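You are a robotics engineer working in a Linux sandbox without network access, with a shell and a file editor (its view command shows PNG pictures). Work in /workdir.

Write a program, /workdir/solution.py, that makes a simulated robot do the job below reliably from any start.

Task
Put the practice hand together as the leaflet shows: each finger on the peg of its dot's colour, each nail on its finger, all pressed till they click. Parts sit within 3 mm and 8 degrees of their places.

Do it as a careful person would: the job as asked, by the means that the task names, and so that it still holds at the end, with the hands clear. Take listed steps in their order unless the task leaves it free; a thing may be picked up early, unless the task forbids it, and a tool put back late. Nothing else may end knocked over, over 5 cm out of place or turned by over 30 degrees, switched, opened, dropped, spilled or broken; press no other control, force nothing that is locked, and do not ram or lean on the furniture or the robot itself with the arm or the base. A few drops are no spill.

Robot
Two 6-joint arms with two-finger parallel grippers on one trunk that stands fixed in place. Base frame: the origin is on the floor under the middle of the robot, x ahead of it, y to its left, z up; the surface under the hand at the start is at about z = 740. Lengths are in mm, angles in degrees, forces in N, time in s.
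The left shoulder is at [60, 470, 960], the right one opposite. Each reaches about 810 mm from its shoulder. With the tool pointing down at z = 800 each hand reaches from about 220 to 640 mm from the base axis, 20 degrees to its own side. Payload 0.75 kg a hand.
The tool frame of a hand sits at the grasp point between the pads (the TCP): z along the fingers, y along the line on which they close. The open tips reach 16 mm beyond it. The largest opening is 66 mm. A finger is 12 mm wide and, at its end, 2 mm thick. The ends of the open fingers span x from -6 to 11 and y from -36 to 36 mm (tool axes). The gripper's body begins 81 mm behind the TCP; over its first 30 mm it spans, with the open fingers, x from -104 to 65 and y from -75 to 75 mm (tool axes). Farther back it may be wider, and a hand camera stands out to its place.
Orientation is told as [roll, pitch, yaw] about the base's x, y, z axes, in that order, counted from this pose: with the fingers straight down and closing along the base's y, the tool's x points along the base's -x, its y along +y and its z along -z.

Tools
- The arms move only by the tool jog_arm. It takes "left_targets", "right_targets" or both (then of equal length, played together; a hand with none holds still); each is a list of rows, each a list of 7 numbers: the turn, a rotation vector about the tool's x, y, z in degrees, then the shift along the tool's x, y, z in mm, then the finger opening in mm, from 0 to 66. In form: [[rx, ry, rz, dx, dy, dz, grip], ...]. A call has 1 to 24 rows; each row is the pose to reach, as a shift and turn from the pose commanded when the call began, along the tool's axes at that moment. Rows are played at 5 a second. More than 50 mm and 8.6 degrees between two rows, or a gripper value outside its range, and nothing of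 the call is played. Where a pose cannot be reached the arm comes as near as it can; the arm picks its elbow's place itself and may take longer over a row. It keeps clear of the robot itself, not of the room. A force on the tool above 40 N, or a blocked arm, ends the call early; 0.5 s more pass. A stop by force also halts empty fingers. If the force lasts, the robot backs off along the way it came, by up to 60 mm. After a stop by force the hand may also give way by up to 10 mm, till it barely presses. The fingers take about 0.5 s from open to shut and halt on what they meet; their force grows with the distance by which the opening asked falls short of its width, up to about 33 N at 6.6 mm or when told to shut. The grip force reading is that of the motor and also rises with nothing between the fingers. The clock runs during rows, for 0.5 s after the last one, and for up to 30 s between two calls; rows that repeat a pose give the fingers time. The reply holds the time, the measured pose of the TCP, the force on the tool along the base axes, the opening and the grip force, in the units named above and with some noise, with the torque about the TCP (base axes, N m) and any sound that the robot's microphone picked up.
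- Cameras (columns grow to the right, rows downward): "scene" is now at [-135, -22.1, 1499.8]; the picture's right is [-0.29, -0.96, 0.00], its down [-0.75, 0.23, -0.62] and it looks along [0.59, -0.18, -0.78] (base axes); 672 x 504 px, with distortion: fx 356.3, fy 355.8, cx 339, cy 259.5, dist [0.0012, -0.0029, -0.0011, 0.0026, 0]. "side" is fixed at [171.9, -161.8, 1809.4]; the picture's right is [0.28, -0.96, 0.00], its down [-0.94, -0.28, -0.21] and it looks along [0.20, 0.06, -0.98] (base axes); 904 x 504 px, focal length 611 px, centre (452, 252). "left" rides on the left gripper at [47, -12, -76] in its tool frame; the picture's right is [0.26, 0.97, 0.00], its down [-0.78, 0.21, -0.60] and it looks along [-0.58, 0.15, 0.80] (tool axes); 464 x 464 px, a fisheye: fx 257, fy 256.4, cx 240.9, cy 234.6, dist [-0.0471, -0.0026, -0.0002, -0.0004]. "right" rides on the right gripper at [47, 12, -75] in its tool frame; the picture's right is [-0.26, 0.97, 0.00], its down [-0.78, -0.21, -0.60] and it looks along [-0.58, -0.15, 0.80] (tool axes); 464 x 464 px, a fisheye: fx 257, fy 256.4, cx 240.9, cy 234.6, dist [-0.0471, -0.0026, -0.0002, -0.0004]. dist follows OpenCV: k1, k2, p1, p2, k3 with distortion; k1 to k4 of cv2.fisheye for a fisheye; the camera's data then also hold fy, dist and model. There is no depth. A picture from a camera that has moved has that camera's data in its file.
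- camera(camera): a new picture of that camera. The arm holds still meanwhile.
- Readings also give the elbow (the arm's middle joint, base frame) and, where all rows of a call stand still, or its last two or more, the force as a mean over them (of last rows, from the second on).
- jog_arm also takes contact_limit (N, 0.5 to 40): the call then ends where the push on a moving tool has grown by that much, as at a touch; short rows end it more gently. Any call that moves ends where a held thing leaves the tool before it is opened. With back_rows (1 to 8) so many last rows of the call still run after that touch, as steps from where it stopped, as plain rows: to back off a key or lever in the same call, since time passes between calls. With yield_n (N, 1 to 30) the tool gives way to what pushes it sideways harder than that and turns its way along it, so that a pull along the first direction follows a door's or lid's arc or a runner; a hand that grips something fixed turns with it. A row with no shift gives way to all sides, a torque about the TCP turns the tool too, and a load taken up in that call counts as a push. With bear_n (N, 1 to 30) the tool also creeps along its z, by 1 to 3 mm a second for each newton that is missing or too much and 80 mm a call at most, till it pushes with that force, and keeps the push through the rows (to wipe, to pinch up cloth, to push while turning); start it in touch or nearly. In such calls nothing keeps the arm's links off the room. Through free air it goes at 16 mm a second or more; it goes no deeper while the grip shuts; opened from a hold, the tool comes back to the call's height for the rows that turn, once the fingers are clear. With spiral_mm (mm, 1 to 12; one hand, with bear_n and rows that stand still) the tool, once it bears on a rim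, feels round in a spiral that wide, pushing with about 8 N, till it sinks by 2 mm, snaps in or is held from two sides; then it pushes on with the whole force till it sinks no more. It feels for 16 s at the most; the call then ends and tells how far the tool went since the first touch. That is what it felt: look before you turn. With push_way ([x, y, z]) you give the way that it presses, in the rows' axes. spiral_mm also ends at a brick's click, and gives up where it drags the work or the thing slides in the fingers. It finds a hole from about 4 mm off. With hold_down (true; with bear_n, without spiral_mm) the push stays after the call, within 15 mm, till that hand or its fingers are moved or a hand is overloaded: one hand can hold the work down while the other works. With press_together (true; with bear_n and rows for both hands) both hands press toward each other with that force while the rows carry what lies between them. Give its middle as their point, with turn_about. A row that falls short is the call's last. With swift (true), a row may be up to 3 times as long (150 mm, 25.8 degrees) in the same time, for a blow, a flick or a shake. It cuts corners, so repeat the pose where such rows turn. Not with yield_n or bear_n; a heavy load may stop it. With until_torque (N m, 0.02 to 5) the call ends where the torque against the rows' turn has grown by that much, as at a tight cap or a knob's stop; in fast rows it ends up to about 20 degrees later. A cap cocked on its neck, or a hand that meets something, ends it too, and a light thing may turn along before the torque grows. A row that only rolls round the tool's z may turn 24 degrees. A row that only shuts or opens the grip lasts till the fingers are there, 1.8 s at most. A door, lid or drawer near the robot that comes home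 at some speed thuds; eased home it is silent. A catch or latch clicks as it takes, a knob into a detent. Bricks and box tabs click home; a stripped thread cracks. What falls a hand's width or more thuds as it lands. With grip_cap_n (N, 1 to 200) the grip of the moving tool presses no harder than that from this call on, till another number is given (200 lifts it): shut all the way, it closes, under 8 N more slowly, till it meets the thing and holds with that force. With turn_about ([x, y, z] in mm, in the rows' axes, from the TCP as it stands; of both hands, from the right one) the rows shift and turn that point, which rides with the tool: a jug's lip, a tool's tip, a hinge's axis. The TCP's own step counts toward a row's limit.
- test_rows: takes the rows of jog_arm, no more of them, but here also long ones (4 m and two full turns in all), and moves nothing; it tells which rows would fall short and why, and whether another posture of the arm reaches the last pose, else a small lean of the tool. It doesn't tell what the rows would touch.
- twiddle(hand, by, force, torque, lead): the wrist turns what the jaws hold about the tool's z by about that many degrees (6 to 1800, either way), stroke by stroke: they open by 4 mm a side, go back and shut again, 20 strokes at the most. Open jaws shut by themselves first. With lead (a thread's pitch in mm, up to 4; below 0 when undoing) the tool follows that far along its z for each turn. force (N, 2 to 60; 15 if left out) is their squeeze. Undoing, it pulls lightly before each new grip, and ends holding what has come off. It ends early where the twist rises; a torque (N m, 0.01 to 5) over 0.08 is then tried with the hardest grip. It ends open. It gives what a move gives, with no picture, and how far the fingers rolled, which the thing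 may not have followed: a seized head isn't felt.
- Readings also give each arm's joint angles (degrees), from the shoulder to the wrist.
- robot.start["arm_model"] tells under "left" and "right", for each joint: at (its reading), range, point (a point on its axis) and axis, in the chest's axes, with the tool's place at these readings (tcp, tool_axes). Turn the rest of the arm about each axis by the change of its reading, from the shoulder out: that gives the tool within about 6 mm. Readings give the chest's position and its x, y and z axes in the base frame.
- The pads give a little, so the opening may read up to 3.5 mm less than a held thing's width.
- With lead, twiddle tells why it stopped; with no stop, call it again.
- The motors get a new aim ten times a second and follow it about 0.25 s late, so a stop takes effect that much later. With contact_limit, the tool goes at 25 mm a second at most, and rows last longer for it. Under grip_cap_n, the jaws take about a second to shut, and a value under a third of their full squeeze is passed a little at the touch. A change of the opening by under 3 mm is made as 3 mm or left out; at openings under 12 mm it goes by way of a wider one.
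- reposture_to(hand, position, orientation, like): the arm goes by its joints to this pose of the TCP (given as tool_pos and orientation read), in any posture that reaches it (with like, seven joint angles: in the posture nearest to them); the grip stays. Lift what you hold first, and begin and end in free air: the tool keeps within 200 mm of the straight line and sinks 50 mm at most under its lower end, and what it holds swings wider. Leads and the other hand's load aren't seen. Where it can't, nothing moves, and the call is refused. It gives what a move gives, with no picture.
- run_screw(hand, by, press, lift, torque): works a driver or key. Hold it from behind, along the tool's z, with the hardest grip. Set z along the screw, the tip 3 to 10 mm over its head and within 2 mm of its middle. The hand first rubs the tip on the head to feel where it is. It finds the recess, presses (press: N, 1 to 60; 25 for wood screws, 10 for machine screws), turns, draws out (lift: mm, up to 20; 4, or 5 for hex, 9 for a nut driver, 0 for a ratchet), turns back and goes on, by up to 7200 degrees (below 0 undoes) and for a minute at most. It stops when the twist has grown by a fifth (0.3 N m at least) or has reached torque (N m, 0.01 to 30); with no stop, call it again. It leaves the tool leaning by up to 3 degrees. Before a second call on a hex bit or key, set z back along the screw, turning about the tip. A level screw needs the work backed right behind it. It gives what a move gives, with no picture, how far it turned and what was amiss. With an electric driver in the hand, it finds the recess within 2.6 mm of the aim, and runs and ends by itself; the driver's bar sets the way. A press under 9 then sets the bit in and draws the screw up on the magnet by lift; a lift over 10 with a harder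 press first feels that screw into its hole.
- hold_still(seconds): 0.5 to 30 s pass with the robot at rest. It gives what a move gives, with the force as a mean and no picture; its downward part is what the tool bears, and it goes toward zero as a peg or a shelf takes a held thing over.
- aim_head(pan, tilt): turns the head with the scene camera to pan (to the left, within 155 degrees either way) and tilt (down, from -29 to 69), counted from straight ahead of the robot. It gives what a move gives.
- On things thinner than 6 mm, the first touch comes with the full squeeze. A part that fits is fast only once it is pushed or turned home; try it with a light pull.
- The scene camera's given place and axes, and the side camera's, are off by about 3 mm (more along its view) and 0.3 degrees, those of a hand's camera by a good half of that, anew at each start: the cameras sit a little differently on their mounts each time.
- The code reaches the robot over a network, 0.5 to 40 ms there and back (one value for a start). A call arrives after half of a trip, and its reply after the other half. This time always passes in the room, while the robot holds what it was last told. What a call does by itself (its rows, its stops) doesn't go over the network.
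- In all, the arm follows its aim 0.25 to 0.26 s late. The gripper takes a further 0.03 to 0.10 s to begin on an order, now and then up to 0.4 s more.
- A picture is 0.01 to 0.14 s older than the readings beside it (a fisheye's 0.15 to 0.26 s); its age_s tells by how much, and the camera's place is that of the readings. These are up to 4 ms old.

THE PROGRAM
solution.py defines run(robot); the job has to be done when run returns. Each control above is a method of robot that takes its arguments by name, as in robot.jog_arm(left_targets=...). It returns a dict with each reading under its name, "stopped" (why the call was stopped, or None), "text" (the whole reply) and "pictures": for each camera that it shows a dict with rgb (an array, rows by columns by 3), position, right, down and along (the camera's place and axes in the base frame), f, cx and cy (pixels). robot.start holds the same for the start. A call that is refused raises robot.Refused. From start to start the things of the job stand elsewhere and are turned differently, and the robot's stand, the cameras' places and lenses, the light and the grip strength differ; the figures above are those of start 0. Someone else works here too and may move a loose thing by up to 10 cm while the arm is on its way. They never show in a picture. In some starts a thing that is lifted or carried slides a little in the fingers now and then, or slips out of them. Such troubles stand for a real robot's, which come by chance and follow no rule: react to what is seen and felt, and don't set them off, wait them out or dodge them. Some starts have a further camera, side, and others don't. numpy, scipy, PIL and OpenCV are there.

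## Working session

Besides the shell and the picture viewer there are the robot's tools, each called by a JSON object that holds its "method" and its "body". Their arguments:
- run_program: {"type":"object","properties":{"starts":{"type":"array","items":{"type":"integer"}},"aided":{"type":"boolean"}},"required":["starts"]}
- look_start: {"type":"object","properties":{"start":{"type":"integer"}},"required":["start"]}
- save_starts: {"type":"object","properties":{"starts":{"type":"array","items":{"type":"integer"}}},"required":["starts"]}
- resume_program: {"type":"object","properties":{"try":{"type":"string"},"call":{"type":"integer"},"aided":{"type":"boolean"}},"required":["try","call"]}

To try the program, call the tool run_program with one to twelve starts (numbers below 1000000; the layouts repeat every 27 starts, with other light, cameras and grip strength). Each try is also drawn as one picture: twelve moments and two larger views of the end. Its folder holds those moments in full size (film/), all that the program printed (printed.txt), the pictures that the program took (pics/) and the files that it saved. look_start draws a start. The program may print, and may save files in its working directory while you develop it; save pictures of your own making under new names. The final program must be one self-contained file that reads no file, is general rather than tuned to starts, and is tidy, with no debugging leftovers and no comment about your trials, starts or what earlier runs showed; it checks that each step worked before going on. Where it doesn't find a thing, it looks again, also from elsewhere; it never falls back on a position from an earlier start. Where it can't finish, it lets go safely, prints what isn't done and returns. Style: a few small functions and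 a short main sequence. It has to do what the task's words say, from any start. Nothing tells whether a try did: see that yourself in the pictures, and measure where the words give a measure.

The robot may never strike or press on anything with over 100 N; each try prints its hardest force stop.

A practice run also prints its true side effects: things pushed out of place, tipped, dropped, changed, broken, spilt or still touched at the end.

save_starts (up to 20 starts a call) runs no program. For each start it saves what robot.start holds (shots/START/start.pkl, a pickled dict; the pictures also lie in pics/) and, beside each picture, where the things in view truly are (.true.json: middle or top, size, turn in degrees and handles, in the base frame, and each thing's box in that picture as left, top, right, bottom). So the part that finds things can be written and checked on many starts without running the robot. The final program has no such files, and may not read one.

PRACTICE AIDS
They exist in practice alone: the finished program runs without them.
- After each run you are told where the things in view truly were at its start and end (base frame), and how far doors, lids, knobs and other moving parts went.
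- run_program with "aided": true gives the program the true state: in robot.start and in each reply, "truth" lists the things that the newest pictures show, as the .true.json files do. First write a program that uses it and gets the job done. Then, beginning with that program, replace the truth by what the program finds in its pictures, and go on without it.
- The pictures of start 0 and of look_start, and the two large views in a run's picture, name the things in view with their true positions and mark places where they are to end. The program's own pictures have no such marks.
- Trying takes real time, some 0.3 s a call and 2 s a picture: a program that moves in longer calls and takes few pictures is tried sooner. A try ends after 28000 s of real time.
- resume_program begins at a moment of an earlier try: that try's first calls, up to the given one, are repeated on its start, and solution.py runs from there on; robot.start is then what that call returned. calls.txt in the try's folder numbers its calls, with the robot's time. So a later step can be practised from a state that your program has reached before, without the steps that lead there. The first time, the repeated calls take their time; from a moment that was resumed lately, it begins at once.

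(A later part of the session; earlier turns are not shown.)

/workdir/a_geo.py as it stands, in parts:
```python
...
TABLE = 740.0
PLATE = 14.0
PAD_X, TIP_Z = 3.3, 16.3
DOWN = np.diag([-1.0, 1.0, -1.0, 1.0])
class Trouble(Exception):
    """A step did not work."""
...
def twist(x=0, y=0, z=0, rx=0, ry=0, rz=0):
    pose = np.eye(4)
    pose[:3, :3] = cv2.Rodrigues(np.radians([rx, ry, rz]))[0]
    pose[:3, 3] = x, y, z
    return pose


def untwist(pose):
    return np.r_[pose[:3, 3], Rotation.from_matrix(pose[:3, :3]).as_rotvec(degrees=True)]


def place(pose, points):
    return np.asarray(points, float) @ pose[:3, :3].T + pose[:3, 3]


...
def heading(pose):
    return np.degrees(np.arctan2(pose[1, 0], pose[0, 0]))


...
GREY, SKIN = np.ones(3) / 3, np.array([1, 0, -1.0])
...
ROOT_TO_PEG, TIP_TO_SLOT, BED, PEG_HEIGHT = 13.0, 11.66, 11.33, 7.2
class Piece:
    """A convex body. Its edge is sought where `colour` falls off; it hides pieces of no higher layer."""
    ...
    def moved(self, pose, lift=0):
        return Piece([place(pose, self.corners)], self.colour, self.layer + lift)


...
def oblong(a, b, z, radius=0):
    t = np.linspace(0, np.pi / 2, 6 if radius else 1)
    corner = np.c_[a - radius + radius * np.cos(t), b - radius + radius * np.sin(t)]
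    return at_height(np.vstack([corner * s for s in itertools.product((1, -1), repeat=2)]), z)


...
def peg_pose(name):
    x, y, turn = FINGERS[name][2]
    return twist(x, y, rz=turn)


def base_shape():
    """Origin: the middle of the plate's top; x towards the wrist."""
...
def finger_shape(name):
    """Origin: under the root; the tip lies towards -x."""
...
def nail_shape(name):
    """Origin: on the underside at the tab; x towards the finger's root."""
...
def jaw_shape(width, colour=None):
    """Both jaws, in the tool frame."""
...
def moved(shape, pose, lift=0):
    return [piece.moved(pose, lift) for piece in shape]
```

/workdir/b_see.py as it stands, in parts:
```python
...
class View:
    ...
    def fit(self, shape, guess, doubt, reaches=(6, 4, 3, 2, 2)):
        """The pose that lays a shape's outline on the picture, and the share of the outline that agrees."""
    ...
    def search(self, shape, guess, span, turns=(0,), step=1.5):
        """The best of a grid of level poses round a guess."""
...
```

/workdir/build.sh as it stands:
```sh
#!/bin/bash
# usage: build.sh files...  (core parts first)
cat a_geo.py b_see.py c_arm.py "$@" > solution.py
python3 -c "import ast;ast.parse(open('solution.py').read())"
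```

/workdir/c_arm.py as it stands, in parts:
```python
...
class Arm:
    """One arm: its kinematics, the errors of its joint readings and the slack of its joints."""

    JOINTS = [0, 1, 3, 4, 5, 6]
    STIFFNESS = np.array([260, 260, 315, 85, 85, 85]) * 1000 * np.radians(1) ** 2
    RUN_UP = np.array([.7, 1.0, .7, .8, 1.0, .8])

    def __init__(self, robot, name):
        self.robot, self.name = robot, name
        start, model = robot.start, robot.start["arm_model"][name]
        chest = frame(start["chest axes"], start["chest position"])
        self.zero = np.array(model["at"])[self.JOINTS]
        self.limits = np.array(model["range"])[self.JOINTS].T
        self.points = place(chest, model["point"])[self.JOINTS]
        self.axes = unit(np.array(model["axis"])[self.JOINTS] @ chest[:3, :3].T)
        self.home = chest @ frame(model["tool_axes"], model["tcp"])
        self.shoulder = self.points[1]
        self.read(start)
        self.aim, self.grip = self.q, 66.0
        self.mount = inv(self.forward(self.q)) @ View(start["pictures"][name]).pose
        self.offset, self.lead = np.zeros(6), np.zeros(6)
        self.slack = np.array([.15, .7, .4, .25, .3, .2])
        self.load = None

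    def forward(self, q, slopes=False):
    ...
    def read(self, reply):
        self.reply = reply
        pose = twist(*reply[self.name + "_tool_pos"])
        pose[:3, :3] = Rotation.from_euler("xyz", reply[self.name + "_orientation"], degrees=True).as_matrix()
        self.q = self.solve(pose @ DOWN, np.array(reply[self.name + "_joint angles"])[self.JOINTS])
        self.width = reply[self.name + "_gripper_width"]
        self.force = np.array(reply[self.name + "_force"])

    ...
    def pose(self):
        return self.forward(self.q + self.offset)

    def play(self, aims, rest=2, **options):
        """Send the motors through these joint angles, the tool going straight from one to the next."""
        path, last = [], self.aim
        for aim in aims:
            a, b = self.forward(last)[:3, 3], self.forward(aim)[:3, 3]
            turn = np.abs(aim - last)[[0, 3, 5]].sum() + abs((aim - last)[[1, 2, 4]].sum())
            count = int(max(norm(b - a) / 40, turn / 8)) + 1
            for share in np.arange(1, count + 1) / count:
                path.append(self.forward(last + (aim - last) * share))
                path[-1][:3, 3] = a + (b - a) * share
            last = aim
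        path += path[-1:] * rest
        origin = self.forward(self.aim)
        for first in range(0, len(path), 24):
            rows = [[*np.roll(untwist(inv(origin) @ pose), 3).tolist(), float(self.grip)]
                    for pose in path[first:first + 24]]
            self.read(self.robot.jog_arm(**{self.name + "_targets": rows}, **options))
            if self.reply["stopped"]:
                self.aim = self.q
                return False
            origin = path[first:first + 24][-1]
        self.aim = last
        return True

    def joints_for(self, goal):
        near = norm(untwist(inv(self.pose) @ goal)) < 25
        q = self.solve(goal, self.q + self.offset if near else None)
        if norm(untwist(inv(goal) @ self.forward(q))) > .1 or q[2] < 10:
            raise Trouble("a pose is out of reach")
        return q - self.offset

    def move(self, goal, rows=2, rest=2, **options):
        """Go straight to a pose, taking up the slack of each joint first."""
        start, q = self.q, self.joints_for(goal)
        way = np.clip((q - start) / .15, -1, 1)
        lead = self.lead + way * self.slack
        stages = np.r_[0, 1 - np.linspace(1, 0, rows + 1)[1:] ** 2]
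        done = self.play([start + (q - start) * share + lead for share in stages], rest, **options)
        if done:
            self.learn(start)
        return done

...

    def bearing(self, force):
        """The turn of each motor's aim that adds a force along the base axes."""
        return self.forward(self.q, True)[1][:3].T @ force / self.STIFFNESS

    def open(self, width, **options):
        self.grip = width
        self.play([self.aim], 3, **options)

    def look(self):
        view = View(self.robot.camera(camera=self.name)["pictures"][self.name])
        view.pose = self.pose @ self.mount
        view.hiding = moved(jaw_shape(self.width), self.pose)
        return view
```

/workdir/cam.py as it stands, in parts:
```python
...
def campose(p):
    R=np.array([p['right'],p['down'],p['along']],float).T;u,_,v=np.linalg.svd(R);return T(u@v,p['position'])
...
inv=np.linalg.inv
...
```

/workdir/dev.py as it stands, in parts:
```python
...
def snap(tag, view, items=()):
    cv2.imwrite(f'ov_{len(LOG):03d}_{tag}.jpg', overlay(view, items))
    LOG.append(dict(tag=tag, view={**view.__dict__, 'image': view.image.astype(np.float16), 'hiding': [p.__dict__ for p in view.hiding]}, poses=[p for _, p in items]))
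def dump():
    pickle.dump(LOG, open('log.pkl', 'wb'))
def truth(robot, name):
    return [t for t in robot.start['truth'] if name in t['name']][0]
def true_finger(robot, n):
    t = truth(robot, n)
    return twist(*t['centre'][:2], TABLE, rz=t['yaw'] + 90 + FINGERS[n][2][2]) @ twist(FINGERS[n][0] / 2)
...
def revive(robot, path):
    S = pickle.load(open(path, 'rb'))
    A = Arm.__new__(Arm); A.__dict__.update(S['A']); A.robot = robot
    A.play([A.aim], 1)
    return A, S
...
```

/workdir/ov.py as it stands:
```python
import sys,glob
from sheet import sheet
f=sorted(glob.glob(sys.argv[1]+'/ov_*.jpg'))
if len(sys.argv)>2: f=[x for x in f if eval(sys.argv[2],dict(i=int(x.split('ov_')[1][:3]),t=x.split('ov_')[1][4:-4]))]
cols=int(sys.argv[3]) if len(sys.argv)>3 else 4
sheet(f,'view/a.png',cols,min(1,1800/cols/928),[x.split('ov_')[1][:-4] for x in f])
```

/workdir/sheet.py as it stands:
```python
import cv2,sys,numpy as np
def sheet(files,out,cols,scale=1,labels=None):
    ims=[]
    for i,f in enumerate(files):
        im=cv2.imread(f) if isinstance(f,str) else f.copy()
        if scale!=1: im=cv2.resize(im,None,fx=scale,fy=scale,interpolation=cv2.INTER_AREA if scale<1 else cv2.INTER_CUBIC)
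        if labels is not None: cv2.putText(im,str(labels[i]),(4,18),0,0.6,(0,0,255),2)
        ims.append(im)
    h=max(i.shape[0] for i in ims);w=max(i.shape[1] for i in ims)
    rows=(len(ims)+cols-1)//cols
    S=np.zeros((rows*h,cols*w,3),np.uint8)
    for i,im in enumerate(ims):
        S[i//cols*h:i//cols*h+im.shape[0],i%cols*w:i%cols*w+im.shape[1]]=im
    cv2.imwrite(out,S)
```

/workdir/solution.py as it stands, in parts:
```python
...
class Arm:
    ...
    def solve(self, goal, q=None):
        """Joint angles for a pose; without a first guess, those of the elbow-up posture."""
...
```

{"method": "run_program", "body": {"starts": [0], "aided": true}}

```text
start 0: the program ran to its end; ended at 123 s after 85 calls; force stops 0; side effects: none; picture: runs/017_start0/film.png
truly, at the start (base frame, mm): practice thumb middle [382.0, 206.0, 748.0], turned -125.0 degrees; red false nail middle [409.0, -522.0, 768.0], turned -54.0 degrees; practice index finger middle [270.0, 56.0, 748.0], turned -163.0 degrees; pink false nail middle [454.0, -412.0, 768.0], turned -92.0 degrees; practice middle finger middle [381.0, 16.0, 748.0], turned -10.0 degrees; white false nail middle [423.0, -486.0, 768.0], turned -108.0 degrees; practice ring finger middle [505.0, 28.0, 748.0], turned 61.0 degrees; purple false nail middle [393.0, -559.0, 768.0], turned -124.0 degrees; practice little finger middle [536.0, 139.0, 748.0], turned 41.0 degrees; teal false nail middle [439.0, -448.0, 768.0], turned -140.0 degrees; practice hand base middle [470.0, -200.0, 766.0], turned -90.0 degrees; practice hand leaflet middle [727.0, -102.0, 873.0], turned -89.0 degrees
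truly, at the end (base frame, mm): practice thumb middle [382.0, 206.0, 748.0], turned -125.0 degrees; red false nail middle [409.0, -522.0, 768.0], turned -54.0 degrees; practice index finger middle [270.0, 56.0, 748.0], turned -163.0 degrees; pink false nail middle [454.0, -412.0, 768.0], turned -92.0 degrees; practice middle finger middle [381.0, 16.0, 748.0], turned -10.0 degrees; white false nail middle [423.0, -486.0, 768.0], turned -108.0 degrees; practice ring finger middle [505.0, 28.0, 748.0], turned 61.0 degrees; purple false nail middle [393.0, -559.0, 768.0], turned -124.0 degrees; practice little finger middle [536.0, 139.0, 748.0], turned 41.0 degrees; teal false nail middle [439.0, -448.0, 768.0], turned -140.0 degrees; practice hand base middle [470.0, -200.0, 766.0], turned -90.0 degrees; practice hand leaflet middle [727.0, -102.0, 873.0], turned -89.0 degrees; nail holder middle [429.0, -488.0, 755.0], turned -112.0 degrees
tiny mean [ 0.17  0.25  0.52 -0.13 -0.31  0.36] sd [0.08 0.11 0.13 0.14 0.07 0.1 ] mm [0.5  0.48 0.65]
     j2 [0.45 0.31 0.26 0.13 0.06 0.15 0.21 0.31 0.27 0.38] j4 [0.43 0.45 0.66 0.64 0.72 0.57 0.65 0.34 0.35 0.42] 
     j1 [0.14 0.11 0.11 0.15 0.19 0.08 0.08 0.17 0.26 0.35] j6 [-0.3  -0.31 -0.24 -0.27 -0.35 -0.39 -0.44 -0.17 -0.28 -0.35]
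tinyslow mean [ 0.21  0.36  0.41 -0.13 -0.19  0.29] sd [0.07 0.11 0.09 0.14 0.09 0.12] mm [0.39 0.39 0.79]
     j2 [0.32 0.5  0.26 0.31 0.26 0.24 0.26 0.39 0.52 0.53] j4 [0.4  0.42 0.53 0.45 0.39 0.38 0.5  0.44 0.4  0.18] 
     j1 [0.23 0.24 0.11 0.05 0.22 0.24 0.31 0.29 0.2  0.2 ] j6 [-0.27 -0.28 -0.33 -0.23 -0.2  -0.12 -0.15 -0.16 -0.13 -0.01]
small mean [ 0.18  0.37  0.48 -0.14 -0.23  0.36] sd [0.05 0.08 0.15 0.1  0.14 0.19] mm [0.62 0.25 0.81]
     j2 [0.41 0.42 0.49 0.33 0.3  0.24 0.41 0.46 0.29 0.35] j4 [0.45 0.5  0.44 0.25 0.52 0.82 0.52 0.38 0.31 0.58] 
     j1 [0.29 0.21 0.18 0.12 0.18 0.24 0.11 0.2  0.14 0.13] j6 [-0.13 -0.12 -0.21 -0.15 -0.46 -0.49 -0.26 -0.17 -0.05 -0.3 ]
vslow mean [ 0.13  0.37  0.34 -0.02 -0.15  0.29] sd [0.07 0.16 0.18 0.13 0.13 0.17] mm [0.43 0.54 0.98]
     j2 [ 0.42  0.32  0.49  0.58  0.46 -0.01  0.31  0.36  0.24  0.46] j4 [ 0.49  0.41  0.07 -0.01  0.42  0.59  0.51  0.23  0.31  0.37] 
     j1 [0.21 0.07 0.29 0.19 0.03 0.16 0.09 0.12 0.09 0.08] j6 [-0.26 -0.26  0.01 -0.02 -0.18 -0.38 -0.23  0.01 -0.18 -0.01]
j2only mean [ 0.07  0.27  0.23 -0.34 -0.49  0.27] sd [0.01 0.05 0.11 0.03 0.06 0.04] mm [0.44 0.36 0.53]
     j2 [0.24 0.3  0.25 0.26 0.28 0.35 0.31 0.23 0.33 0.18] j4 [0.09 0.15 0.17 0.22 0.16 0.16 0.33 0.24 0.28 0.48] 
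     j1 [0.08 0.06 0.06 0.06 0.09 0.1  0.07 0.1  0.07 0.06] j6 [-0.44 -0.48 -0.46 -0.59 -0.41 -0.48 -0.54 -0.59 -0.5  -0.41]
rest mean [ 0.18  0.16  0.45 -0.2  -0.09  0.24] sd [0.01 0.05 0.05 0.02 0.05 0.01] mm [0.18 0.07 0.47]
     j2 [0.21 0.21 0.19 0.18 0.2  0.16 0.17 0.08 0.07 0.08] j4 [0.52 0.47 0.47 0.45 0.38 0.43 0.39 0.51 0.5  0.42] 
     j1 [0.19 0.18 0.18 0.18 0.18 0.2  0.19 0.18 0.18 0.18] j6 [-0.11 -0.05 -0.12 -0.09 -0.04 -0.04 -0.02 -0.18 -0.17 -0.1 ]
up mean [ 0.02 -1.44  0.18 -0.6  -0.28  0.12] sd [0.09 0.18 0.17 0.1  0.17 0.19] mm [0.41 0.7  1.42]
     j2 [-1.11 -1.16 -1.33 -1.47 -1.61 -1.66 -1.52 -1.64 -1.36 -1.52] j4 [ 0.29  0.07 -0.17  0.34  0.35  0.33  0.17  0.34  0.06  0.04] 
     j1 [-0.16 -0.07  0.07  0.06 -0.03  0.05  0.13  0.06  0.14 -0.06] j6 [-0.22 -0.13 -0.02 -0.43 -0.41 -0.35 -0.45 -0.52  0.   -0.24]
```

```bash
cd /workdir; python3 - <<'E'
s=open('c_arm.py').read()
a=s.index('    def move(self');b=s.index('    def bearing')
s=s[:a]+'''    def move(self, goal, pace=99.0, last=1.0):
        """Go straight to a pose, taking up the joints' slack first; pace and last step in degrees a row."""
        start, q = self.q, self.joints_for(goal)
        way = np.clip((q - start) / .1, -1, 1)
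        lead = self.lead + way * self.slack
        aims = list(np.linspace(self.aim, start + lead, 4 if pace < 2 else 2)[1:])
        total = left = np.abs(q - start).max() + 1e-6
        while left > 0:
            left = max(0, left - min(pace, max(last, .45 * left)))
            aims.append(q + lead - (q - start) * left / total)
        if not self.play(aims):
            raise Trouble("the %s arm met something" % self.name)
        short = np.clip(q - self.q, -.6, .6) * (np.abs(q - start) > .1)
        self.lead = np.clip(self.lead + .35 * short, -2, 2)
        self.slack = np.clip(self.slack + .2 * way * short, .05, (.4, 1.5, .7, .4, .4, .4))

    def creep(self, goal, within=.5, point=(0, 0, TIP_Z)):
        """Move slowly, again and again, till a point of the tool is where it should be."""
        for _ in range(5):
            miss = place(self.pose, point) - place(goal, point)
            if norm(miss * (1, 1, .6)) < within and norm(untwist(inv(goal) @ self.pose)[3:]) < 1:
                break
            self.move(goal, .6, .12)

'''+s[b:]
s=s.replace('''    RUN_UP = np.array([.7, 1.0, .7, .8, 1.0, .8])\n''','')
s=s.replace('np.array([.15, .7, .4, .25, .3, .2])','np.array([.1, .85, .25, .2, .1, .1])').replace('self.offset, self.lead = np.zeros(6), np.zeros(6)','self.offset, self.lead = np.zeros(6), np.array([0, -.5, 0, 0, 0, 0])')
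s=s.replace('def play(self, aims, rest=2','def play(self, aims, rest=1')
open('c_arm.py','w').write(s)
E
sed -i 's/^PLATE = 14.0/PLATE = 12.0/' a_geo.py
cat > x1.py <<'E'
BASE = base_shape()
def calibrate(arm, shape, pose, spots):
    seen = []
    for spot in spots:
        arm.move(pose @ spot @ DOWN)
        view = arm.look()
        guess = view.search(shape, pose, 12, (-8, -4, 0, 4, 8), 2)
        found, share = view.fit(shape, guess, (10, 10, 10, 4, 4, 6), (10, 8, 5, 3, 2, 2))
        if share > .4:
            seen.append((arm.q, inv(view.pose) @ found))
    def misfit(x):
        thing = twist(x[6], x[7], pose[2, 3], rz=x[8])
        return np.concatenate([x[:6] / 4] + [untwist(inv(thing) @ arm.forward(q + x[:6]) @ arm.mount @ m) / (.5, .5, .5, .15, .15, .15) for q, m in seen])
    best = least_squares(misfit, np.r_[arm.offset, pose[:2, 3], heading(pose)], loss='soft_l1')
    print(len(seen), best.x, (best.fun[6:].reshape(-1, 6) * (.5, .5, .5, .15, .15, .15)).std(0))
    arm.offset = best.x[:6]
    return twist(*best.x[6:8], pose[2, 3], rz=best.x[8])

def heard(A): return [l for l in A.reply['text'].split('\n') if 'heard' in l or 'stopped' in l]
def tr(robot, n): return [(t['name'], t['centre'], t['yaw'], t['tilt']) for t in robot.camera(camera='right')['truth'] if n in t['name']]
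def save(A, **kw): pickle.dump(dict(A={k: v for k, v in A.__dict__.items() if k not in ('robot', 'reply')}, **kw), open('state.pkl', 'wb'))

def run(robot):
  try:
    A = Arm(robot, 'right'); Lf = Arm(robot, 'left')
    Lf.move(twist(250, 450, 950) @ DOWN)
    base = twist(*truth(robot, 'base')['centre'][:2], TABLE + PLATE)
    A.move(twist(300, -100, 900) @ DOWN)
    view = A.look(); view.hiding = []
    tool, share = view.fit(jaw_shape(A.width, -GREY), A.pose, (2, 2, 2, .1, .1, .1), (14, 10, 6, 3, 2))
    A.mount = inv(tool) @ view.pose
    base = calibrate(A, BASE, base, [twist(-50, 0, 110), twist(-50, -40, 70, rz=35), twist(-20, 60, 70, rz=-55), twist(-70, 10, 70, ry=-12)])
    n = 'index'; shape = finger_shape(n); F = true_finger(robot, n)
    GR = twist(-15 + PAD_X, 0, 3 + TIP_Z) @ DOWN
    A.move(twist(z=70) @ F @ GR)
    A.grip = 30
    for h in (35, 20):
        A.move(twist(z=h) @ F @ GR, last=.3); print('miss', untwist(inv(twist(z=h) @ F @ GR) @ A.pose))
        view = A.look()
        F, share = view.fit(shape, view.search(shape, F, 6, (-4, 0, 4)), (5, 5, 4, 1, 1, 5))
        print('finger', share, untwist(F))
    A.creep(F @ GR, 1); print('down', untwist(inv(F @ GR) @ A.pose))
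    A.open(0); print('shut', untwist(inv(F @ GR) @ A.pose))
    hold = inv(A.pose) @ F
    G = twist(z=15) @ A.pose; A.move(G, .6, .3); print('up', untwist(inv(G) @ A.pose))
    A.move(twist(z=60) @ A.pose)
    seat = peg_pose(n) @ twist(ROOT_TO_PEG + .3, .3, 3.3)
    A.move(twist(z=60) @ base @ seat @ inv(hold))
    A.move(twist(z=14) @ base @ seat @ inv(hold))
    for k in range(3):
        view = A.look(); F, share = view.fit(shape, A.pose @ hold, (3, .7, 1.5, 1.5, 3, 1)); hold = inv(A.pose) @ F
        view.hiding += moved(shape, F, 2)
        base, sh2 = view.fit(BASE, base, (2, 2, 1, .2, .2, .4)); snap('hover', view, [(BASE, base)])
        print('hover', share, sh2, 'rel', untwist(inv(base @ seat) @ F), 'hold', untwist(hold @ DOWN), A.reply['clock'], A.lead, A.slack)
        if k < 2: A.creep(twist(z=8 - 2 * k) @ base @ seat @ inv(hold))
    rel = lambda: untwist(inv(base @ seat) @ A.pose @ hold)
    A.move(twist(z=1) @ base @ seat @ inv(hold), .3, .15); print('in', rel(), A.force)
    a0 = A.aim
    for f in (6, 12, 18, 24, 30):
        A.play([a0 + A.bearing((0, 0, 3 - f)), a0 + A.bearing((0, 0, -f))], 2); print(f, rel(), A.force, heard(A))
        if heard(A): break
    A.play([A.q + A.lead], 2); print('relaxed', rel(), A.force)
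    A.open(23); print('open', rel(), A.force)
    G = twist(z=22) @ A.pose; A.move(G, .6, .3); print('up', untwist(inv(G) @ A.pose))
    A.grip = 66
    for spot in [twist(-30, 0, 40), twist(-10, 0, 50), twist(-40, 0, 45, rz=40), twist(-40, 20, 55, rz=-50), twist(-30, -25, 40, rz=80)]:
        A.move(base @ seat @ spot @ DOWN); view = A.look(); h0 = list(view.hiding)
        F, share = view.fit(shape, base @ seat, (3, 3, 3, 1, 1, 3))
        view.hiding = h0 + moved(shape, F, 2)
        b, sh2 = view.fit(BASE, base, (3, 3, 3, 1, 1, 1)); view.hiding = h0
        F, share = view.fit(shape, b @ seat, (3, 3, 3, .3, .3, 3))
        snap('seated', view, [(BASE, b), (shape, F)])
        print('seated', share, sh2, untwist(inv(b @ seat) @ F))
    print(tr(robot, 'index'))
    t = truth(robot, 'pink'); N = twist(*t['centre'][:2], 769.5, rz=t['yaw'] + 70) @ twist(6)
    A.move(twist(z=60) @ A.pose); A.move(N @ twist(0, 0, 70) @ DOWN)
    save(A, base=base, N=N, seat=seat)
  finally:
    dump()
E
./build.sh dev.py x1.py
```

```text
(no output)
```

{"method": "run_program", "body": {"starts": [0], "aided": true}}

```text
start 0: the program ran to its end; ended at 97 s after 56 calls; force stops 0; side effects: none; picture: runs/018_start0/film.png
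truly, at the start (base frame, mm): practice thumb middle [382.0, 206.0, 748.0], turned -125.0 degrees; red false nail middle [409.0, -522.0, 768.0], turned -54.0 degrees; practice index finger middle [270.0, 56.0, 748.0], turned -163.0 degrees; pink false nail middle [454.0, -412.0, 768.0], turned -92.0 degrees; practice middle finger middle [381.0, 16.0, 748.0], turned -10.0 degrees; white false nail middle [423.0, -486.0, 768.0], turned -108.0 degrees; practice ring finger middle [505.0, 28.0, 748.0], turned 61.0 degrees; purple false nail middle [393.0, -559.0, 768.0], turned -124.0 degrees; practice little finger middle [536.0, 139.0, 748.0], turned 41.0 degrees; teal false nail middle [439.0, -448.0, 768.0], turned -140.0 degrees; practice hand base middle [470.0, -200.0, 766.0], turned -90.0 degrees; practice hand leaflet middle [727.0, -102.0, 873.0], turned -89.0 degrees
truly, at the end (base frame, mm): practice thumb middle [382.0, 206.0, 748.0], turned -125.0 degrees; red false nail middle [409.0, -522.0, 768.0], turned -54.0 degrees; practice index finger middle [419.0, -163.0, 762.0], turned -90.0 degrees; pink false nail middle [454.0, -412.0, 768.0], turned -92.0 degrees; practice middle finger middle [381.0, 16.0, 748.0], turned -10.0 degrees; white false nail middle [423.0, -486.0, 768.0], turned -108.0 degrees; practice ring finger middle [505.0, 28.0, 748.0], turned 61.0 degrees; purple false nail middle [393.0, -559.0, 768.0], turned -124.0 degrees; practice little finger middle [536.0, 139.0, 748.0], turned 41.0 degrees; teal false nail middle [439.0, -448.0, 768.0], turned -140.0 degrees; nail holder middle [429.0, -488.0, 755.0], turned -112.0 degrees; practice hand base middle [470.0, -200.0, 766.0], turned -90.0 degrees; practice hand leaflet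 middle [727.0, -102.0, 873.0], turned -89.0 degrees
4 [   0.      0.17   -0.03    1.17    0.83    3.35  465.35 -194.95    0.9 ] [0.07 0.39 0.3  0.14 0.07 0.05]
miss [0.94 0.32 0.1  0.18 0.02 0.12]
finger 0.92 [261.23  25.18 744.62   0.05   0.48 -92.28]
miss [ 0.37  1.63 -0.39 -0.19 -0.   -0.04]
finger 0.9813664596273292 [261.03  25.79 744.33  -0.21   0.54 -92.27]
down [ 0.17 -0.4  -1.43 -0.    0.2  -0.01]
shut [ 0.38 -0.21 -1.43 -0.    0.2   0.09]
up [-2.87  0.61  4.64  0.06 -0.9  -0.13]
hover 0.8516129032258064 0.9912280701754386 rel [-1.5   0.79 14.74  0.03  1.35 -0.05] hold [-12.27   0.32  21.44  -0.16   1.05   0.08] 47.3 [ 0.   -0.54  0.23 -0.02 -0.23  0.12] [0.15 0.83 0.32 0.33 0.16 0.07]
hover 0.8709677419354839 0.9953917050691244 rel [ 0.47 -0.25  7.54 -0.23  0.3  -0.09] hold [-12.24   0.19  21.71   0.06   1.52   0.22] 57.1 [ 0.02 -0.54  0.23 -0.22 -0.21  0.31] [0.16 0.83 0.32 0.38 0.18 0.18]
hover 0.864516129032258 1.0 rel [-0.03  0.27  6.2  -0.15 -0.1  -0.22] hold [-12.21   0.17  21.78   0.07   1.66   0.26] 59.4 [-0.03 -0.54  0.25 -0.08 -0.21  0.11] [0.13 0.83 0.33 0.3  0.19 0.06]
in [-0.41 -0.16  1.24  0.13  0.31 -0.32] [ 0.5 -0.7  4.7]
6 [-0.25  0.11  0.83  0.33  0.33 -0.22] [ 2.4  0.9 13.4] []
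12 [-0.21  0.14  0.75  0.44  0.23 -0.21] [ 2.6  1.8 18.2] []
18 [-0.28  0.24  0.63  0.43  0.33 -0.21] [-0.8 -2.2 20.5] []
24 [-0.23  0.32  0.42  0.53  0.44 -0.21] [-0.6 -0.6 27. ] []
30 [ 0.21  0.51 -0.18  0.43  0.43 -0.31] [ 1.  -0.3 28.8] ['heard: snap']
relaxed [ 0.33  0.39  0.1   0.52  0.54 -0.41] [2.7 0.3 2.6]
open [ 0.05  1.07  0.01  0.63  0.44 -0.31] [ 2.7  1.9 -0.4]
up [ 0.06  0.96  0.41 -0.11  0.03  0.15]
seated 0.9060402684563759 0.9603960396039604 [-0.31  0.17  1.02 -0.02  0.07 -0.28]
seated 0.92 0.97911227154047 [ 0.23  0.16  1.67 -0.01  0.05 -0.26]
seated 0.9424460431654677 0.9364303178484108 [-0.58 -0.77  1.49 -0.06  0.11 -0.1 ]
seated 0.90625 0.9552238805970149 [ 0.35  1.73  1.36 -0.03  0.06 -0.03]
seated 0.8857142857142857 0.986046511627907 [ 0.83 -2.71  0.94  0.03  0.05 -0.09]
[('practice index finger', [419.0, -163.0, 762.0], -90.0, 0)]
```

```bash
cd /workdir; d=$(ls -d runs/* | tail -1); head -14 $d/printed.txt | cut -c1-260; tail -1 $d/calls.txt; python3 ov.py $d 'i>1' 3
```

```text
4 [   0.      0.17   -0.03    1.17    0.83    3.35  465.35 -194.95    0.9 ] [0.07 0.39 0.3  0.14 0.07 0.05]
miss [0.94 0.32 0.1  0.18 0.02 0.12]
finger 0.92 [261.23  25.18 744.62   0.05   0.48 -92.28]
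miss [ 0.37  1.63 -0.39 -0.19 -0.   -0.04]
finger 0.9813664596273292 [261.03  25.79 744.33  -0.21   0.54 -92.27]
down [ 0.17 -0.4  -1.43 -0.    0.2  -0.01]
shut [ 0.38 -0.21 -1.43 -0.    0.2   0.09]
up [-2.87  0.61  4.64  0.06 -0.9  -0.13]
hover 0.8516129032258064 0.9912280701754386 rel [-1.5   0.79 14.74  0.03  1.35 -0.05] hold [-12.27   0.32  21.44  -0.16   1.05   0.08] 47.3 [ 0.   -0.54  0.23 -0.02 -0.23  0.12] [0.15 0.83 0.32 0.33 0.16 0.07]
hover 0.8709677419354839 0.9953917050691244 rel [ 0.47 -0.25  7.54 -0.23  0.3  -0.09] hold [-12.24   0.19  21.71   0.06   1.52   0.22] 57.1 [ 0.02 -0.54  0.23 -0.22 -0.21  0.31] [0.16 0.83 0.32 0.38 0.18 0.18]
hover 0.864516129032258 1.0 rel [-0.03  0.27  6.2  -0.15 -0.1  -0.22] hold [-12.21   0.17  21.78   0.07   1.66   0.26] 59.4 [-0.03 -0.54  0.25 -0.08 -0.21  0.11] [0.13 0.83 0.33 0.3  0.19 0.06]
in [-0.41 -0.16  1.24  0.13  0.31 -0.32] [ 0.5 -0.7  4.7]
6 [-0.25  0.11  0.83  0.33  0.33 -0.22] [ 2.4  0.9 13.4] []
12 [-0.21  0.14  0.75  0.44  0.23 -0.21] [ 2.6  1.8 18.2] []
56 97.0 s jog_arm
```

View /workdir/view/a.png

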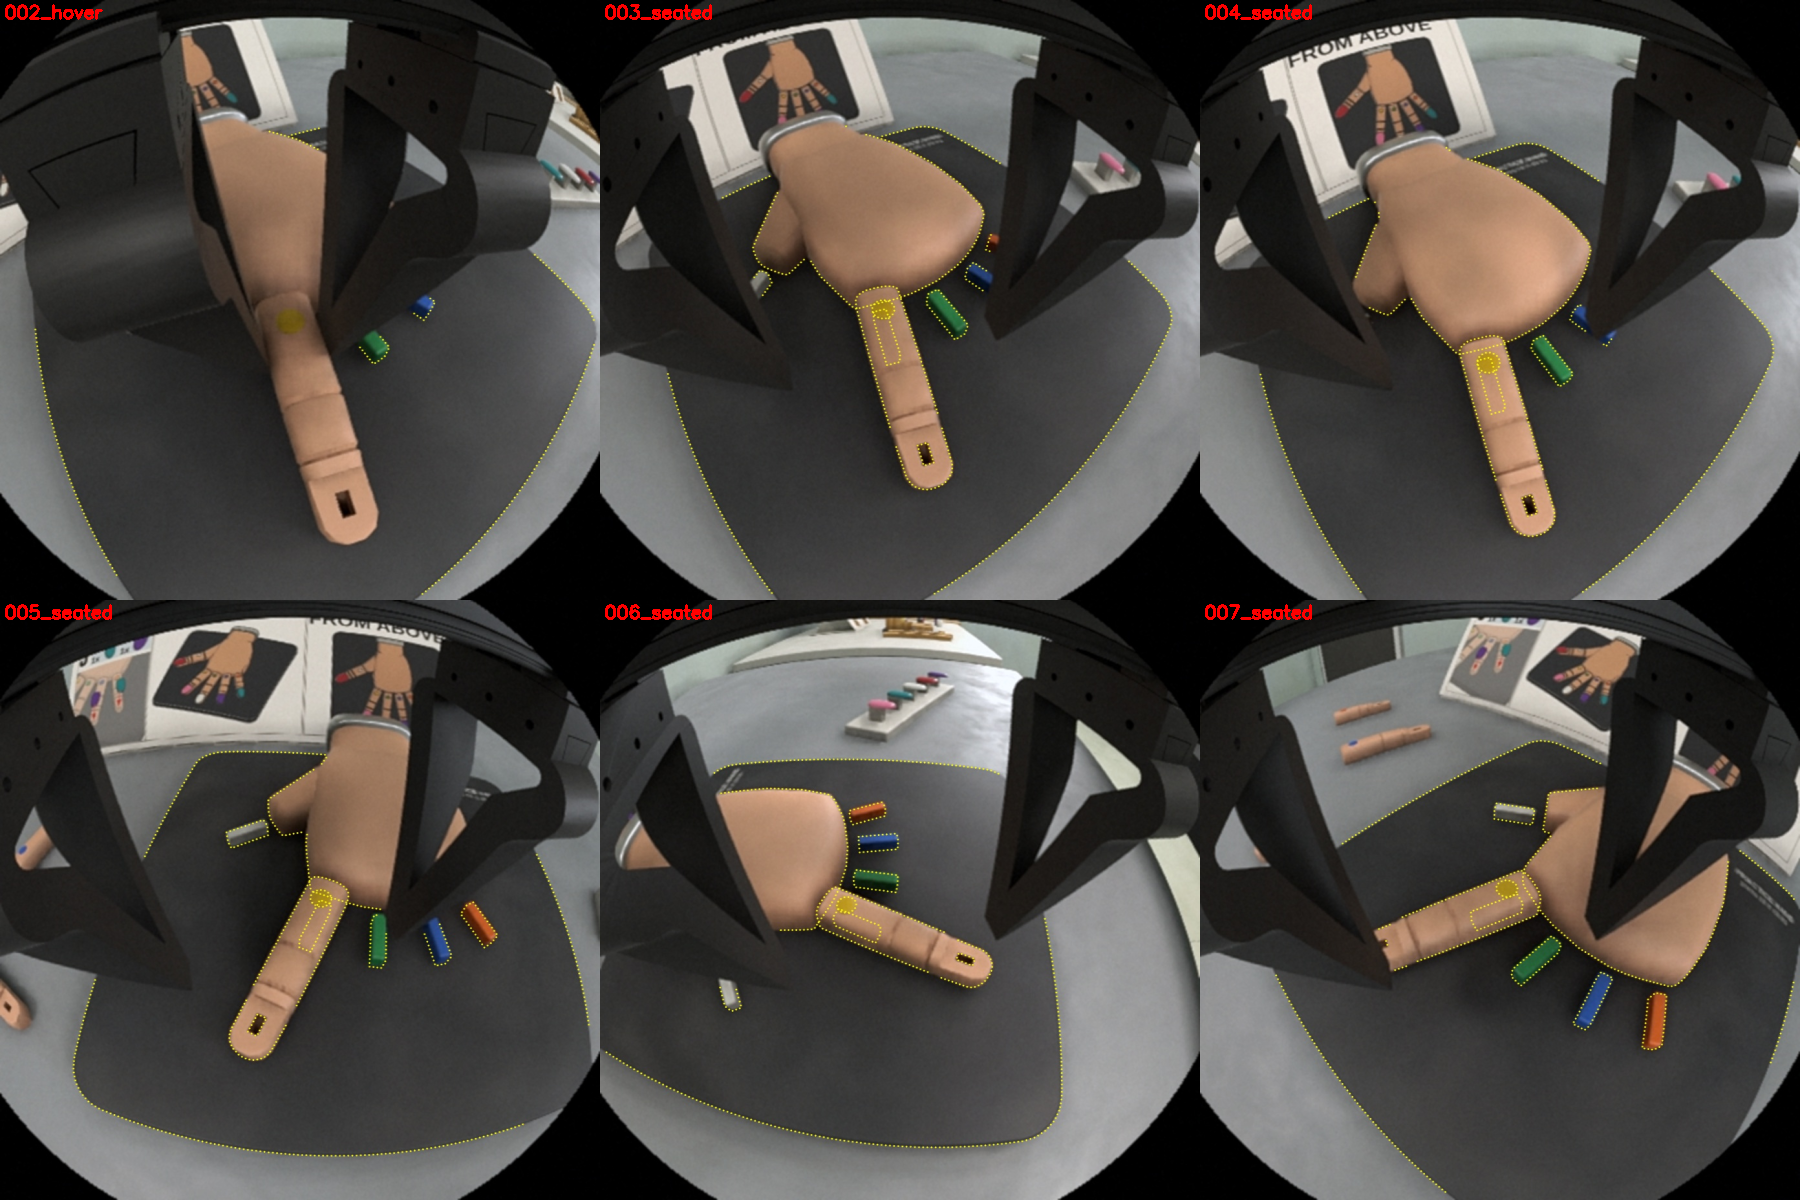

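```bash
cd /workdir; cat > t2.py <<'E'
from solution import *
import pickle,json,glob
import fit as F0, cam
class R: pass
def load(f): return pickle.load(open(f,'rb'))
for f in ['ba_base2.pkl','ba_fin.pkl','ba_nail.pkl']:
    d=load(f);P,views=d[0],d[1]
    print(f,list(views[0].keys()))
    G={}
    for v in views:
        e=v.get('e',v);G.setdefault((v['s'],v.get('key')),[]).append(v)
    for (s,k),vs in G.items():
        if len(vs)<6: continue
        R.start=load(f'shots/{s}/start.pkl');arm=vs[0]['e'].get('arm','right') if 'e' in vs[0] else 'right';A=Arm(R,arm)
        Q=[A.solve(cam.campose(v['p'])@inv(A.mount)) for v in vs]
        W0=cam.campose(vs[0]['p'])@vs[0]['M']
        def mis(x):
            W=W0@twist(*x[6:12]);o=[x[:6]/4,x[12:15]/2]
            for q,v in zip(Q,vs):
                M=v['M'].copy();M[:3,3]*=x[15]
                o.append(untwist(inv(W)@A.forward(q+x[:6])@A.mount@twist(*x[12:15])@M)/([.5,.5,.5,.15,.15,.15] if 'base' in f else [.7,.7,.7,2,1,.5]))
            return np.concatenate(o)
        b=least_squares(mis,np.r_[np.zeros(15),1],loss='soft_l1');sd=np.sqrt(np.diag(inv(b.jac.T@b.jac)))
        print(s,k,len(vs),'scale',b.x[15].round(4),sd[15].round(4),b.x[:6],b.x[12:15],'z',(W0@twist(*b.x[6:12]))[2,3].round(1))
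S={}
for f in glob.glob('shots/*/pics/*.true.json'):
    for t in json.load(open(f))['things']: S.setdefault(t['name'],set()).add(tuple(t['size']))
print(S)
E
python3 t2.py
```

```text
ba_base2.pkl ['p', 'M', 'others', 's', 'k', 'B', 'e', 'info', 'r', 'names']
0 None 44 scale 0.9902 0.0024 [ 0.    1.46 -0.11  1.52  1.01  3.52] [ 1.61  0.01 -1.26] z 744.0
4 None 44 scale 0.9919 0.0024 [-0.    0.49  0.29  1.74 -0.89  3.45] [-1.39  0.54 -1.05] z 748.9
10 None 44 scale 0.9918 0.0025 [ 0.    0.56 -0.37 -1.98 -0.3  -3.46] [0.56 1.84 1.27] z 752.8
ba_fin.pkl ['p', 'M', 'others', 's', 'key', 'B', 'e', 'info', 'W', 'r', 'names']
12 thumb 9 scale 1.021 0.0188 [ 0.   -0.97 -0.97  2.59  0.75  1.72] [ 0.64 -0.01 -1.11] z 753.3
12 index 18 scale 1.0153 0.013 [-0.    0.66 -0.45  2.22 -0.08  1.76] [ 1.02  0.21 -2.17] z 736.3
12 middle 17 scale 0.9935 0.0164 [-0.    0.31  0.07  2.39  0.08  1.6 ] [ 0.88  0.7  -1.52] z 736.5
12 ring 7 scale 0.9915 0.027 [ 0.   -3.43  1.39  2.75 -0.65  1.75] [ 0.7  -0.37 -0.73] z 756.2
20 thumb 13 scale 1.032 0.0146 [-0.   -0.47 -0.15  1.61  0.17 -1.53] [ 0.69 -1.05 -2.58] z 746.7
20 middle 18 scale 1.0191 0.0124 [ 0.   -1.26  1.03  1.78 -0.62 -0.95] [ 0.67 -2.22 -1.29] z 745.5
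20 little 11 scale 1.0057 0.0208 [-0.    1.92 -0.18 -0.61 -1.89  1.14] [ 0.15 -1.52 -3.49] z 725.5
ba_nail.pkl ['p', 'M', 'others', 's', 'B', 'e', 'info', 'r', 'names']
12 None 45 scale 0.9967 0.003 [-0.    1.16 -0.53  1.09 -0.04 -0.12] [ 0.15  1.15 -2.03] z 767.4
20 None 42 scale 1.0009 0.0024 [-0.   -0.47  0.66  1.72 -0.6  -1.64] [ 0.54 -2.19 -2.02] z 770.3
{'practice thumb': {(63.0, 50.0, 17.0)}, 'red false nail': {(27.0, 24.0, 11.0)}, 'practice index finger': {(42.0, 77.0, 17.0)}, 'pink false nail': {(19.0, 28.0, 11.0)}, 'practice middle finger': {(23.0, 89.0, 17.0)}, 'white false nail': {(17.0, 28.0, 11.0)}, 'practice ring finger': {(33.0, 83.0, 17.0)}, 'purple false nail': {(17.0, 29.0, 11.0)}, 'practice little finger': {(44.0, 65.0, 17.0)}, 'teal false nail': {(20.0, 27.0, 11.0)}, 'practice hand base': {(250.0, 250.0, 53.0)}, 'practice hand leaflet': {(420.0, 193.0, 265.0)}, 'nail holder': {(210.0, 48.0, 30.0)}}
```

```bash
cd /workdir; cat > x2.py <<'E'
def scaled(shape, k): return [Piece([p.corners * k], p.colour, p.layer) for p in shape]
def scale(M, k):
    M = M.copy(); M[:3, 3] *= k; return M
BASE = scaled(base_shape(), .991)
ORDER = ['pink', 'teal', 'white', 'red', 'purple']
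def holder_shape():
    out = [Piece([oblong(23.7, 104.8, -19)], GREY, 0)]
    for k, n in enumerate(ORDER):
        out += moved(nail_shape(n) + [Piece([oblong(6, 4, -19), oblong(6, 4, 0)], None, .5)], twist(y=80 - 40 * k))
    return out
def heard(A): return [l for l in A.reply['text'].split('\n') if 'heard' in l or 'stopped' in l]
def tr(robot, n): return [(t['name'], t['centre'], t['yaw'], t['tilt']) for t in robot.camera(camera='right')['truth'] if any(k in t['name'] for k in n.split())]
def save(A, **kw): pickle.dump(dict(A={k: v for k, v in A.__dict__.items() if k not in ('robot', 'reply')}, **kw), open('state.pkl', 'wb'))
def run(robot):
  try:
    A, S = revive(robot, '/workdir/runs/018_start0/state.pkl'); base, N = S['base'], S['N']
    H = N @ twist(y=-80); HS = holder_shape(); shape = nail_shape('pink'); A.grip = 30
    GR = twist(-1 + PAD_X, 0, -1.5 + TIP_Z) @ DOWN
    for k, h in enumerate((35, 18, 9)):
        A.move(twist(z=h) @ N @ GR, last=.3)
        view = A.look()
        if k == 0: H = view.search(HS, H, 10, (-4, 0, 4))
        H, share = view.fit(HS, H, (5, 5, 5, 1, 1, 3)); N, s2 = view.fit(shape, H @ twist(y=80), (1, 1, .3, .3, .3, 2)); snap('holder', view, [(HS, H)])
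        print('holder', share, untwist(H), s2, untwist(inv(H) @ N))
    A.creep(N @ GR, .6); print('down', untwist(inv(N @ GR) @ A.pose))
    A.open(0); print('shut', untwist(inv(N @ GR) @ A.pose), A.width)
    hold = inv(A.pose) @ N
    p0 = A.pose
    for z in (4, 8, 14):
        G = twist(z=z) @ p0; A.move(G, .3, .15); print('up', untwist(inv(G) @ A.pose))
    A.move(twist(z=50) @ A.pose); print(tr(robot, 'holder nail'))
    fs = scaled(finger_shape('index'), 1.015); seatF = scale(peg_pose('index'), .991) @ twist(13.5, .3, 1.5)
    slot = twist((TIP_TO_SLOT - 76) * 1.015, 0, BED * 1.015)
    A.move(twist(z=70) @ base @ seatF @ slot @ inv(hold))
    A.move(twist(z=25) @ base @ seatF @ slot @ inv(hold))
    F = base @ seatF
    for k in range(3):
        view = A.look(); Nn, share = view.fit(shape, A.pose @ hold, (2, .7, 1, 1.5, 3, 1)); print('inhand', share, untwist(inv(A.pose @ hold) @ Nn)); hold = inv(A.pose) @ Nn
        view.hiding += moved(shape, Nn, 2); h0 = list(view.hiding); view.hiding += moved(fs, base @ seatF, 2)
        base, sh2 = view.fit(BASE, base, (2, 2, 2, .2, .2, .4)); view.hiding = h0
        F, sh3 = view.fit(fs, base @ seatF, (1, 1, .3, .1, .1, .5)); view.hiding = h0[:4]; snap('hover', view, [(BASE, base), (fs, F), (shape, Nn)])
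        print('hover', share, sh2, sh3, 'F', untwist(inv(base @ seatF) @ F), 'rel', untwist(inv(F @ slot) @ Nn), 'hold', untwist(hold @ DOWN))
        if k == 0: seatF = inv(base) @ F
        if k < 2: A.creep(twist(z=12 - 3 * k) @ base @ seatF @ slot @ inv(hold), .4)
    seat = seatF @ slot
    save(A, base=base, seat=seat, hold=hold, seatF=seatF)
    rel = lambda: untwist(inv(base @ seat) @ A.pose @ hold)
    for z in (7, 5, 3, 1):
        A.move(twist(z=z) @ base @ seat @ inv(hold), .3, .15); print('in', z, rel(), A.force, heard(A))
    a0 = A.aim
    for f in (4, 8, 12, 18, 24, 30):
        A.play([a0 + A.bearing((0, 0, 2 - f)), a0 + A.bearing((0, 0, -f))], 2); print(f, rel(), A.force, heard(A))
        if heard(A): break
    view = A.look(); snap('pressed', view, [(shape, A.pose @ hold)]); print(tr(robot, 'index pink'))
  finally:
    dump()
E
./build.sh dev.py x2.py
```

```text
(no output)
```

{"method": "resume_program", "body": {"try": "runs/018_start0", "call": 56, "aided": true}}

```text
start 0: the program ran to its end; ended at 162 s after 43 calls; force stops 0; side effects: trainer index is still touched; trainer index nail is still touched; picture: runs/019_start0/film.png
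truly, at the start (base frame, mm): practice thumb middle [382.0, 206.0, 748.0], turned -125.0 degrees; red false nail middle [409.0, -522.0, 768.0], turned -54.0 degrees; practice index finger middle [270.0, 56.0, 748.0], turned -163.0 degrees; pink false nail middle [454.0, -412.0, 768.0], turned -92.0 degrees; practice middle finger middle [381.0, 16.0, 748.0], turned -10.0 degrees; white false nail middle [423.0, -486.0, 768.0], turned -108.0 degrees; practice ring finger middle [505.0, 28.0, 748.0], turned 61.0 degrees; purple false nail middle [393.0, -559.0, 768.0], turned -124.0 degrees; practice little finger middle [536.0, 139.0, 748.0], turned 41.0 degrees; teal false nail middle [439.0, -448.0, 768.0], turned -140.0 degrees; practice hand base middle [470.0, -200.0, 766.0], turned -90.0 degrees; practice hand leaflet middle [727.0, -102.0, 873.0], turned -89.0 degrees
truly, at the end (base frame, mm): practice thumb middle [382.0, 206.0, 748.0], turned -125.0 degrees; red false nail middle [410.0, -522.0, 768.0], turned -54.0 degrees; practice index finger middle [419.0, -163.0, 762.0], turned -90.0 degrees; pink false nail middle [388.0, -152.0, 765.0], turned -89.0 degrees; practice middle finger middle [381.0, 16.0, 748.0], turned -10.0 degrees; white false nail middle [423.0, -486.0, 768.0], turned -108.0 degrees; practice ring finger middle [505.0, 28.0, 748.0], turned 61.0 degrees; purple false nail middle [394.0, -559.0, 768.0], turned -124.0 degrees; practice little finger middle [536.0, 139.0, 748.0], turned 41.0 degrees; teal false nail middle [440.0, -448.0, 768.0], turned -140.0 degrees; practice hand base middle [470.0, -200.0, 766.0], turned -90.0 degrees; practice hand leaflet middle [727.0, -102.0, 873.0], turned -89.0 degrees; nail holder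 middle [429.0, -488.0, 755.0], turned -112.0 degrees
holder 0.9047619047619048 [ 426.28 -484.77  768.93   -0.22   -0.19  -21.3 ] 1.0 [-0.06 80.01  0.03 -0.   -0.    0.14]
holder 0.9226361031518625 [ 426.52 -484.7   768.99   -0.33   -0.18  -21.23] 1.0 [-0.15 80.03  0.05 -0.   -0.01  0.17]
holder 0.9171428571428571 [ 426.36 -484.47  768.87   -0.29   -0.17  -21.25] 1.0 [-0.13 80.02  0.05  0.   -0.02  0.07]
down [-0.3   0.39  0.01 -0.07 -0.04 -0.08]
shut [-0.87  0.28 -0.17 -0.08 -0.24 -0.08] 14.8
up [-0.14  0.2  -0.1  -0.01  0.   -0.01]
up [-0.06  0.72 -0.49 -0.13 -0.18 -0.02]
up [-1.12  1.06 -1.17 -0.16 -0.38 -0.43]
[('red false nail', [410.0, -522.0, 768.0], -54.0, 0), ('pink false nail', [455.0, -411.0, 833.0], -92.0, 1), ('white false nail', [423.0, -486.0, 768.0], -108.0, 0), ('purple false nail', [394.0, -559.0, 768.0], -124.0, 0), ('teal false nail', [440.0, -448.0, 768.0], -140.0, 0), ('nail holder', [429.0, -488.0, 755.0], -112.0, 0)]
inhand 0.8055555555555556 [ 0.39 -0.05  0.16 -0.03 -0.36 -0.11]
hover 0.8055555555555556 0.9656652360515021 0.8947368421052632 F [ 0.88 -0.23  0.21  0.    0.01 -0.32] rel [ 2.65 -1.06 25.38 -0.26 -0.69  0.31] hold [ 2.85 -0.35 14.8   0.11 -0.12  0.18]
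inhand 0.972972972972973 [-0.04 -0.06  0.11 -0.02 -0.98 -0.32]
hover 0.972972972972973 0.957983193277311 0.9473684210526315 F [ 0.01  0.13  0.13 -0.    0.   -0.01] rel [ 0.63 -1.26 11.11 -0.48 -1.09 -0.26] hold [ 2.89 -0.41 14.69  0.13 -1.1   0.5 ]
inhand 0.8055555555555556 [-0.1   0.11  0.16 -0.03  0.13 -0.21]
hover 0.8055555555555556 0.9702127659574468 0.8214285714285714 F [0.08 0.02 0.09 0.   0.01 0.01] rel [-0.14 -0.35  8.66 -0.05  0.09 -0.16] hold [ 3.   -0.3  14.53  0.15 -0.96  0.71]
in 7 [ 0.13 -1.48  6.06 -0.34 -0.03  0.24] [-2.6 -3.6  1.8] []
in 5 [ 0.42 -0.04  5.03 -0.15 -0.13 -0.56] [-3.1 -2.5  2.1] []
in 3 [ 0.44 -0.47  1.84 -0.05 -0.02 -0.17] [-0.4 -0.5  0.4] []
in 1 [ 0.69  0.15  0.52  0.17 -0.1   0.23] [-2.8 -3.   0.7] []
4 [0.66 0.17 0.43 0.27 0.01 0.53] [-3.  -4.2  5.3] []
8 [0.72 0.3  0.23 0.27 0.01 0.53] [-4.6 -5.  12.6] []
12 [ 0.72  0.36  0.22  0.17 -0.1   0.53] [-2.5 -2.  17.5] []
18 [ 0.68  0.34  0.13  0.07 -0.    0.53] [-2.9 -3.7 21. ] []
24 [ 0.74  0.46  0.03  0.07 -0.    0.53] [-1.5 -1.3 31.1] []
30 [ 0.65  0.43 -0.17  0.06 -0.    0.43] [-2.1 -1.6 32.5] []
[('practice index finger', [419.0, -163.0, 762.0], -90.0, 0), ('pink false nail', [388.0, -152.0, 765.0], -89.0, 1)]
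```

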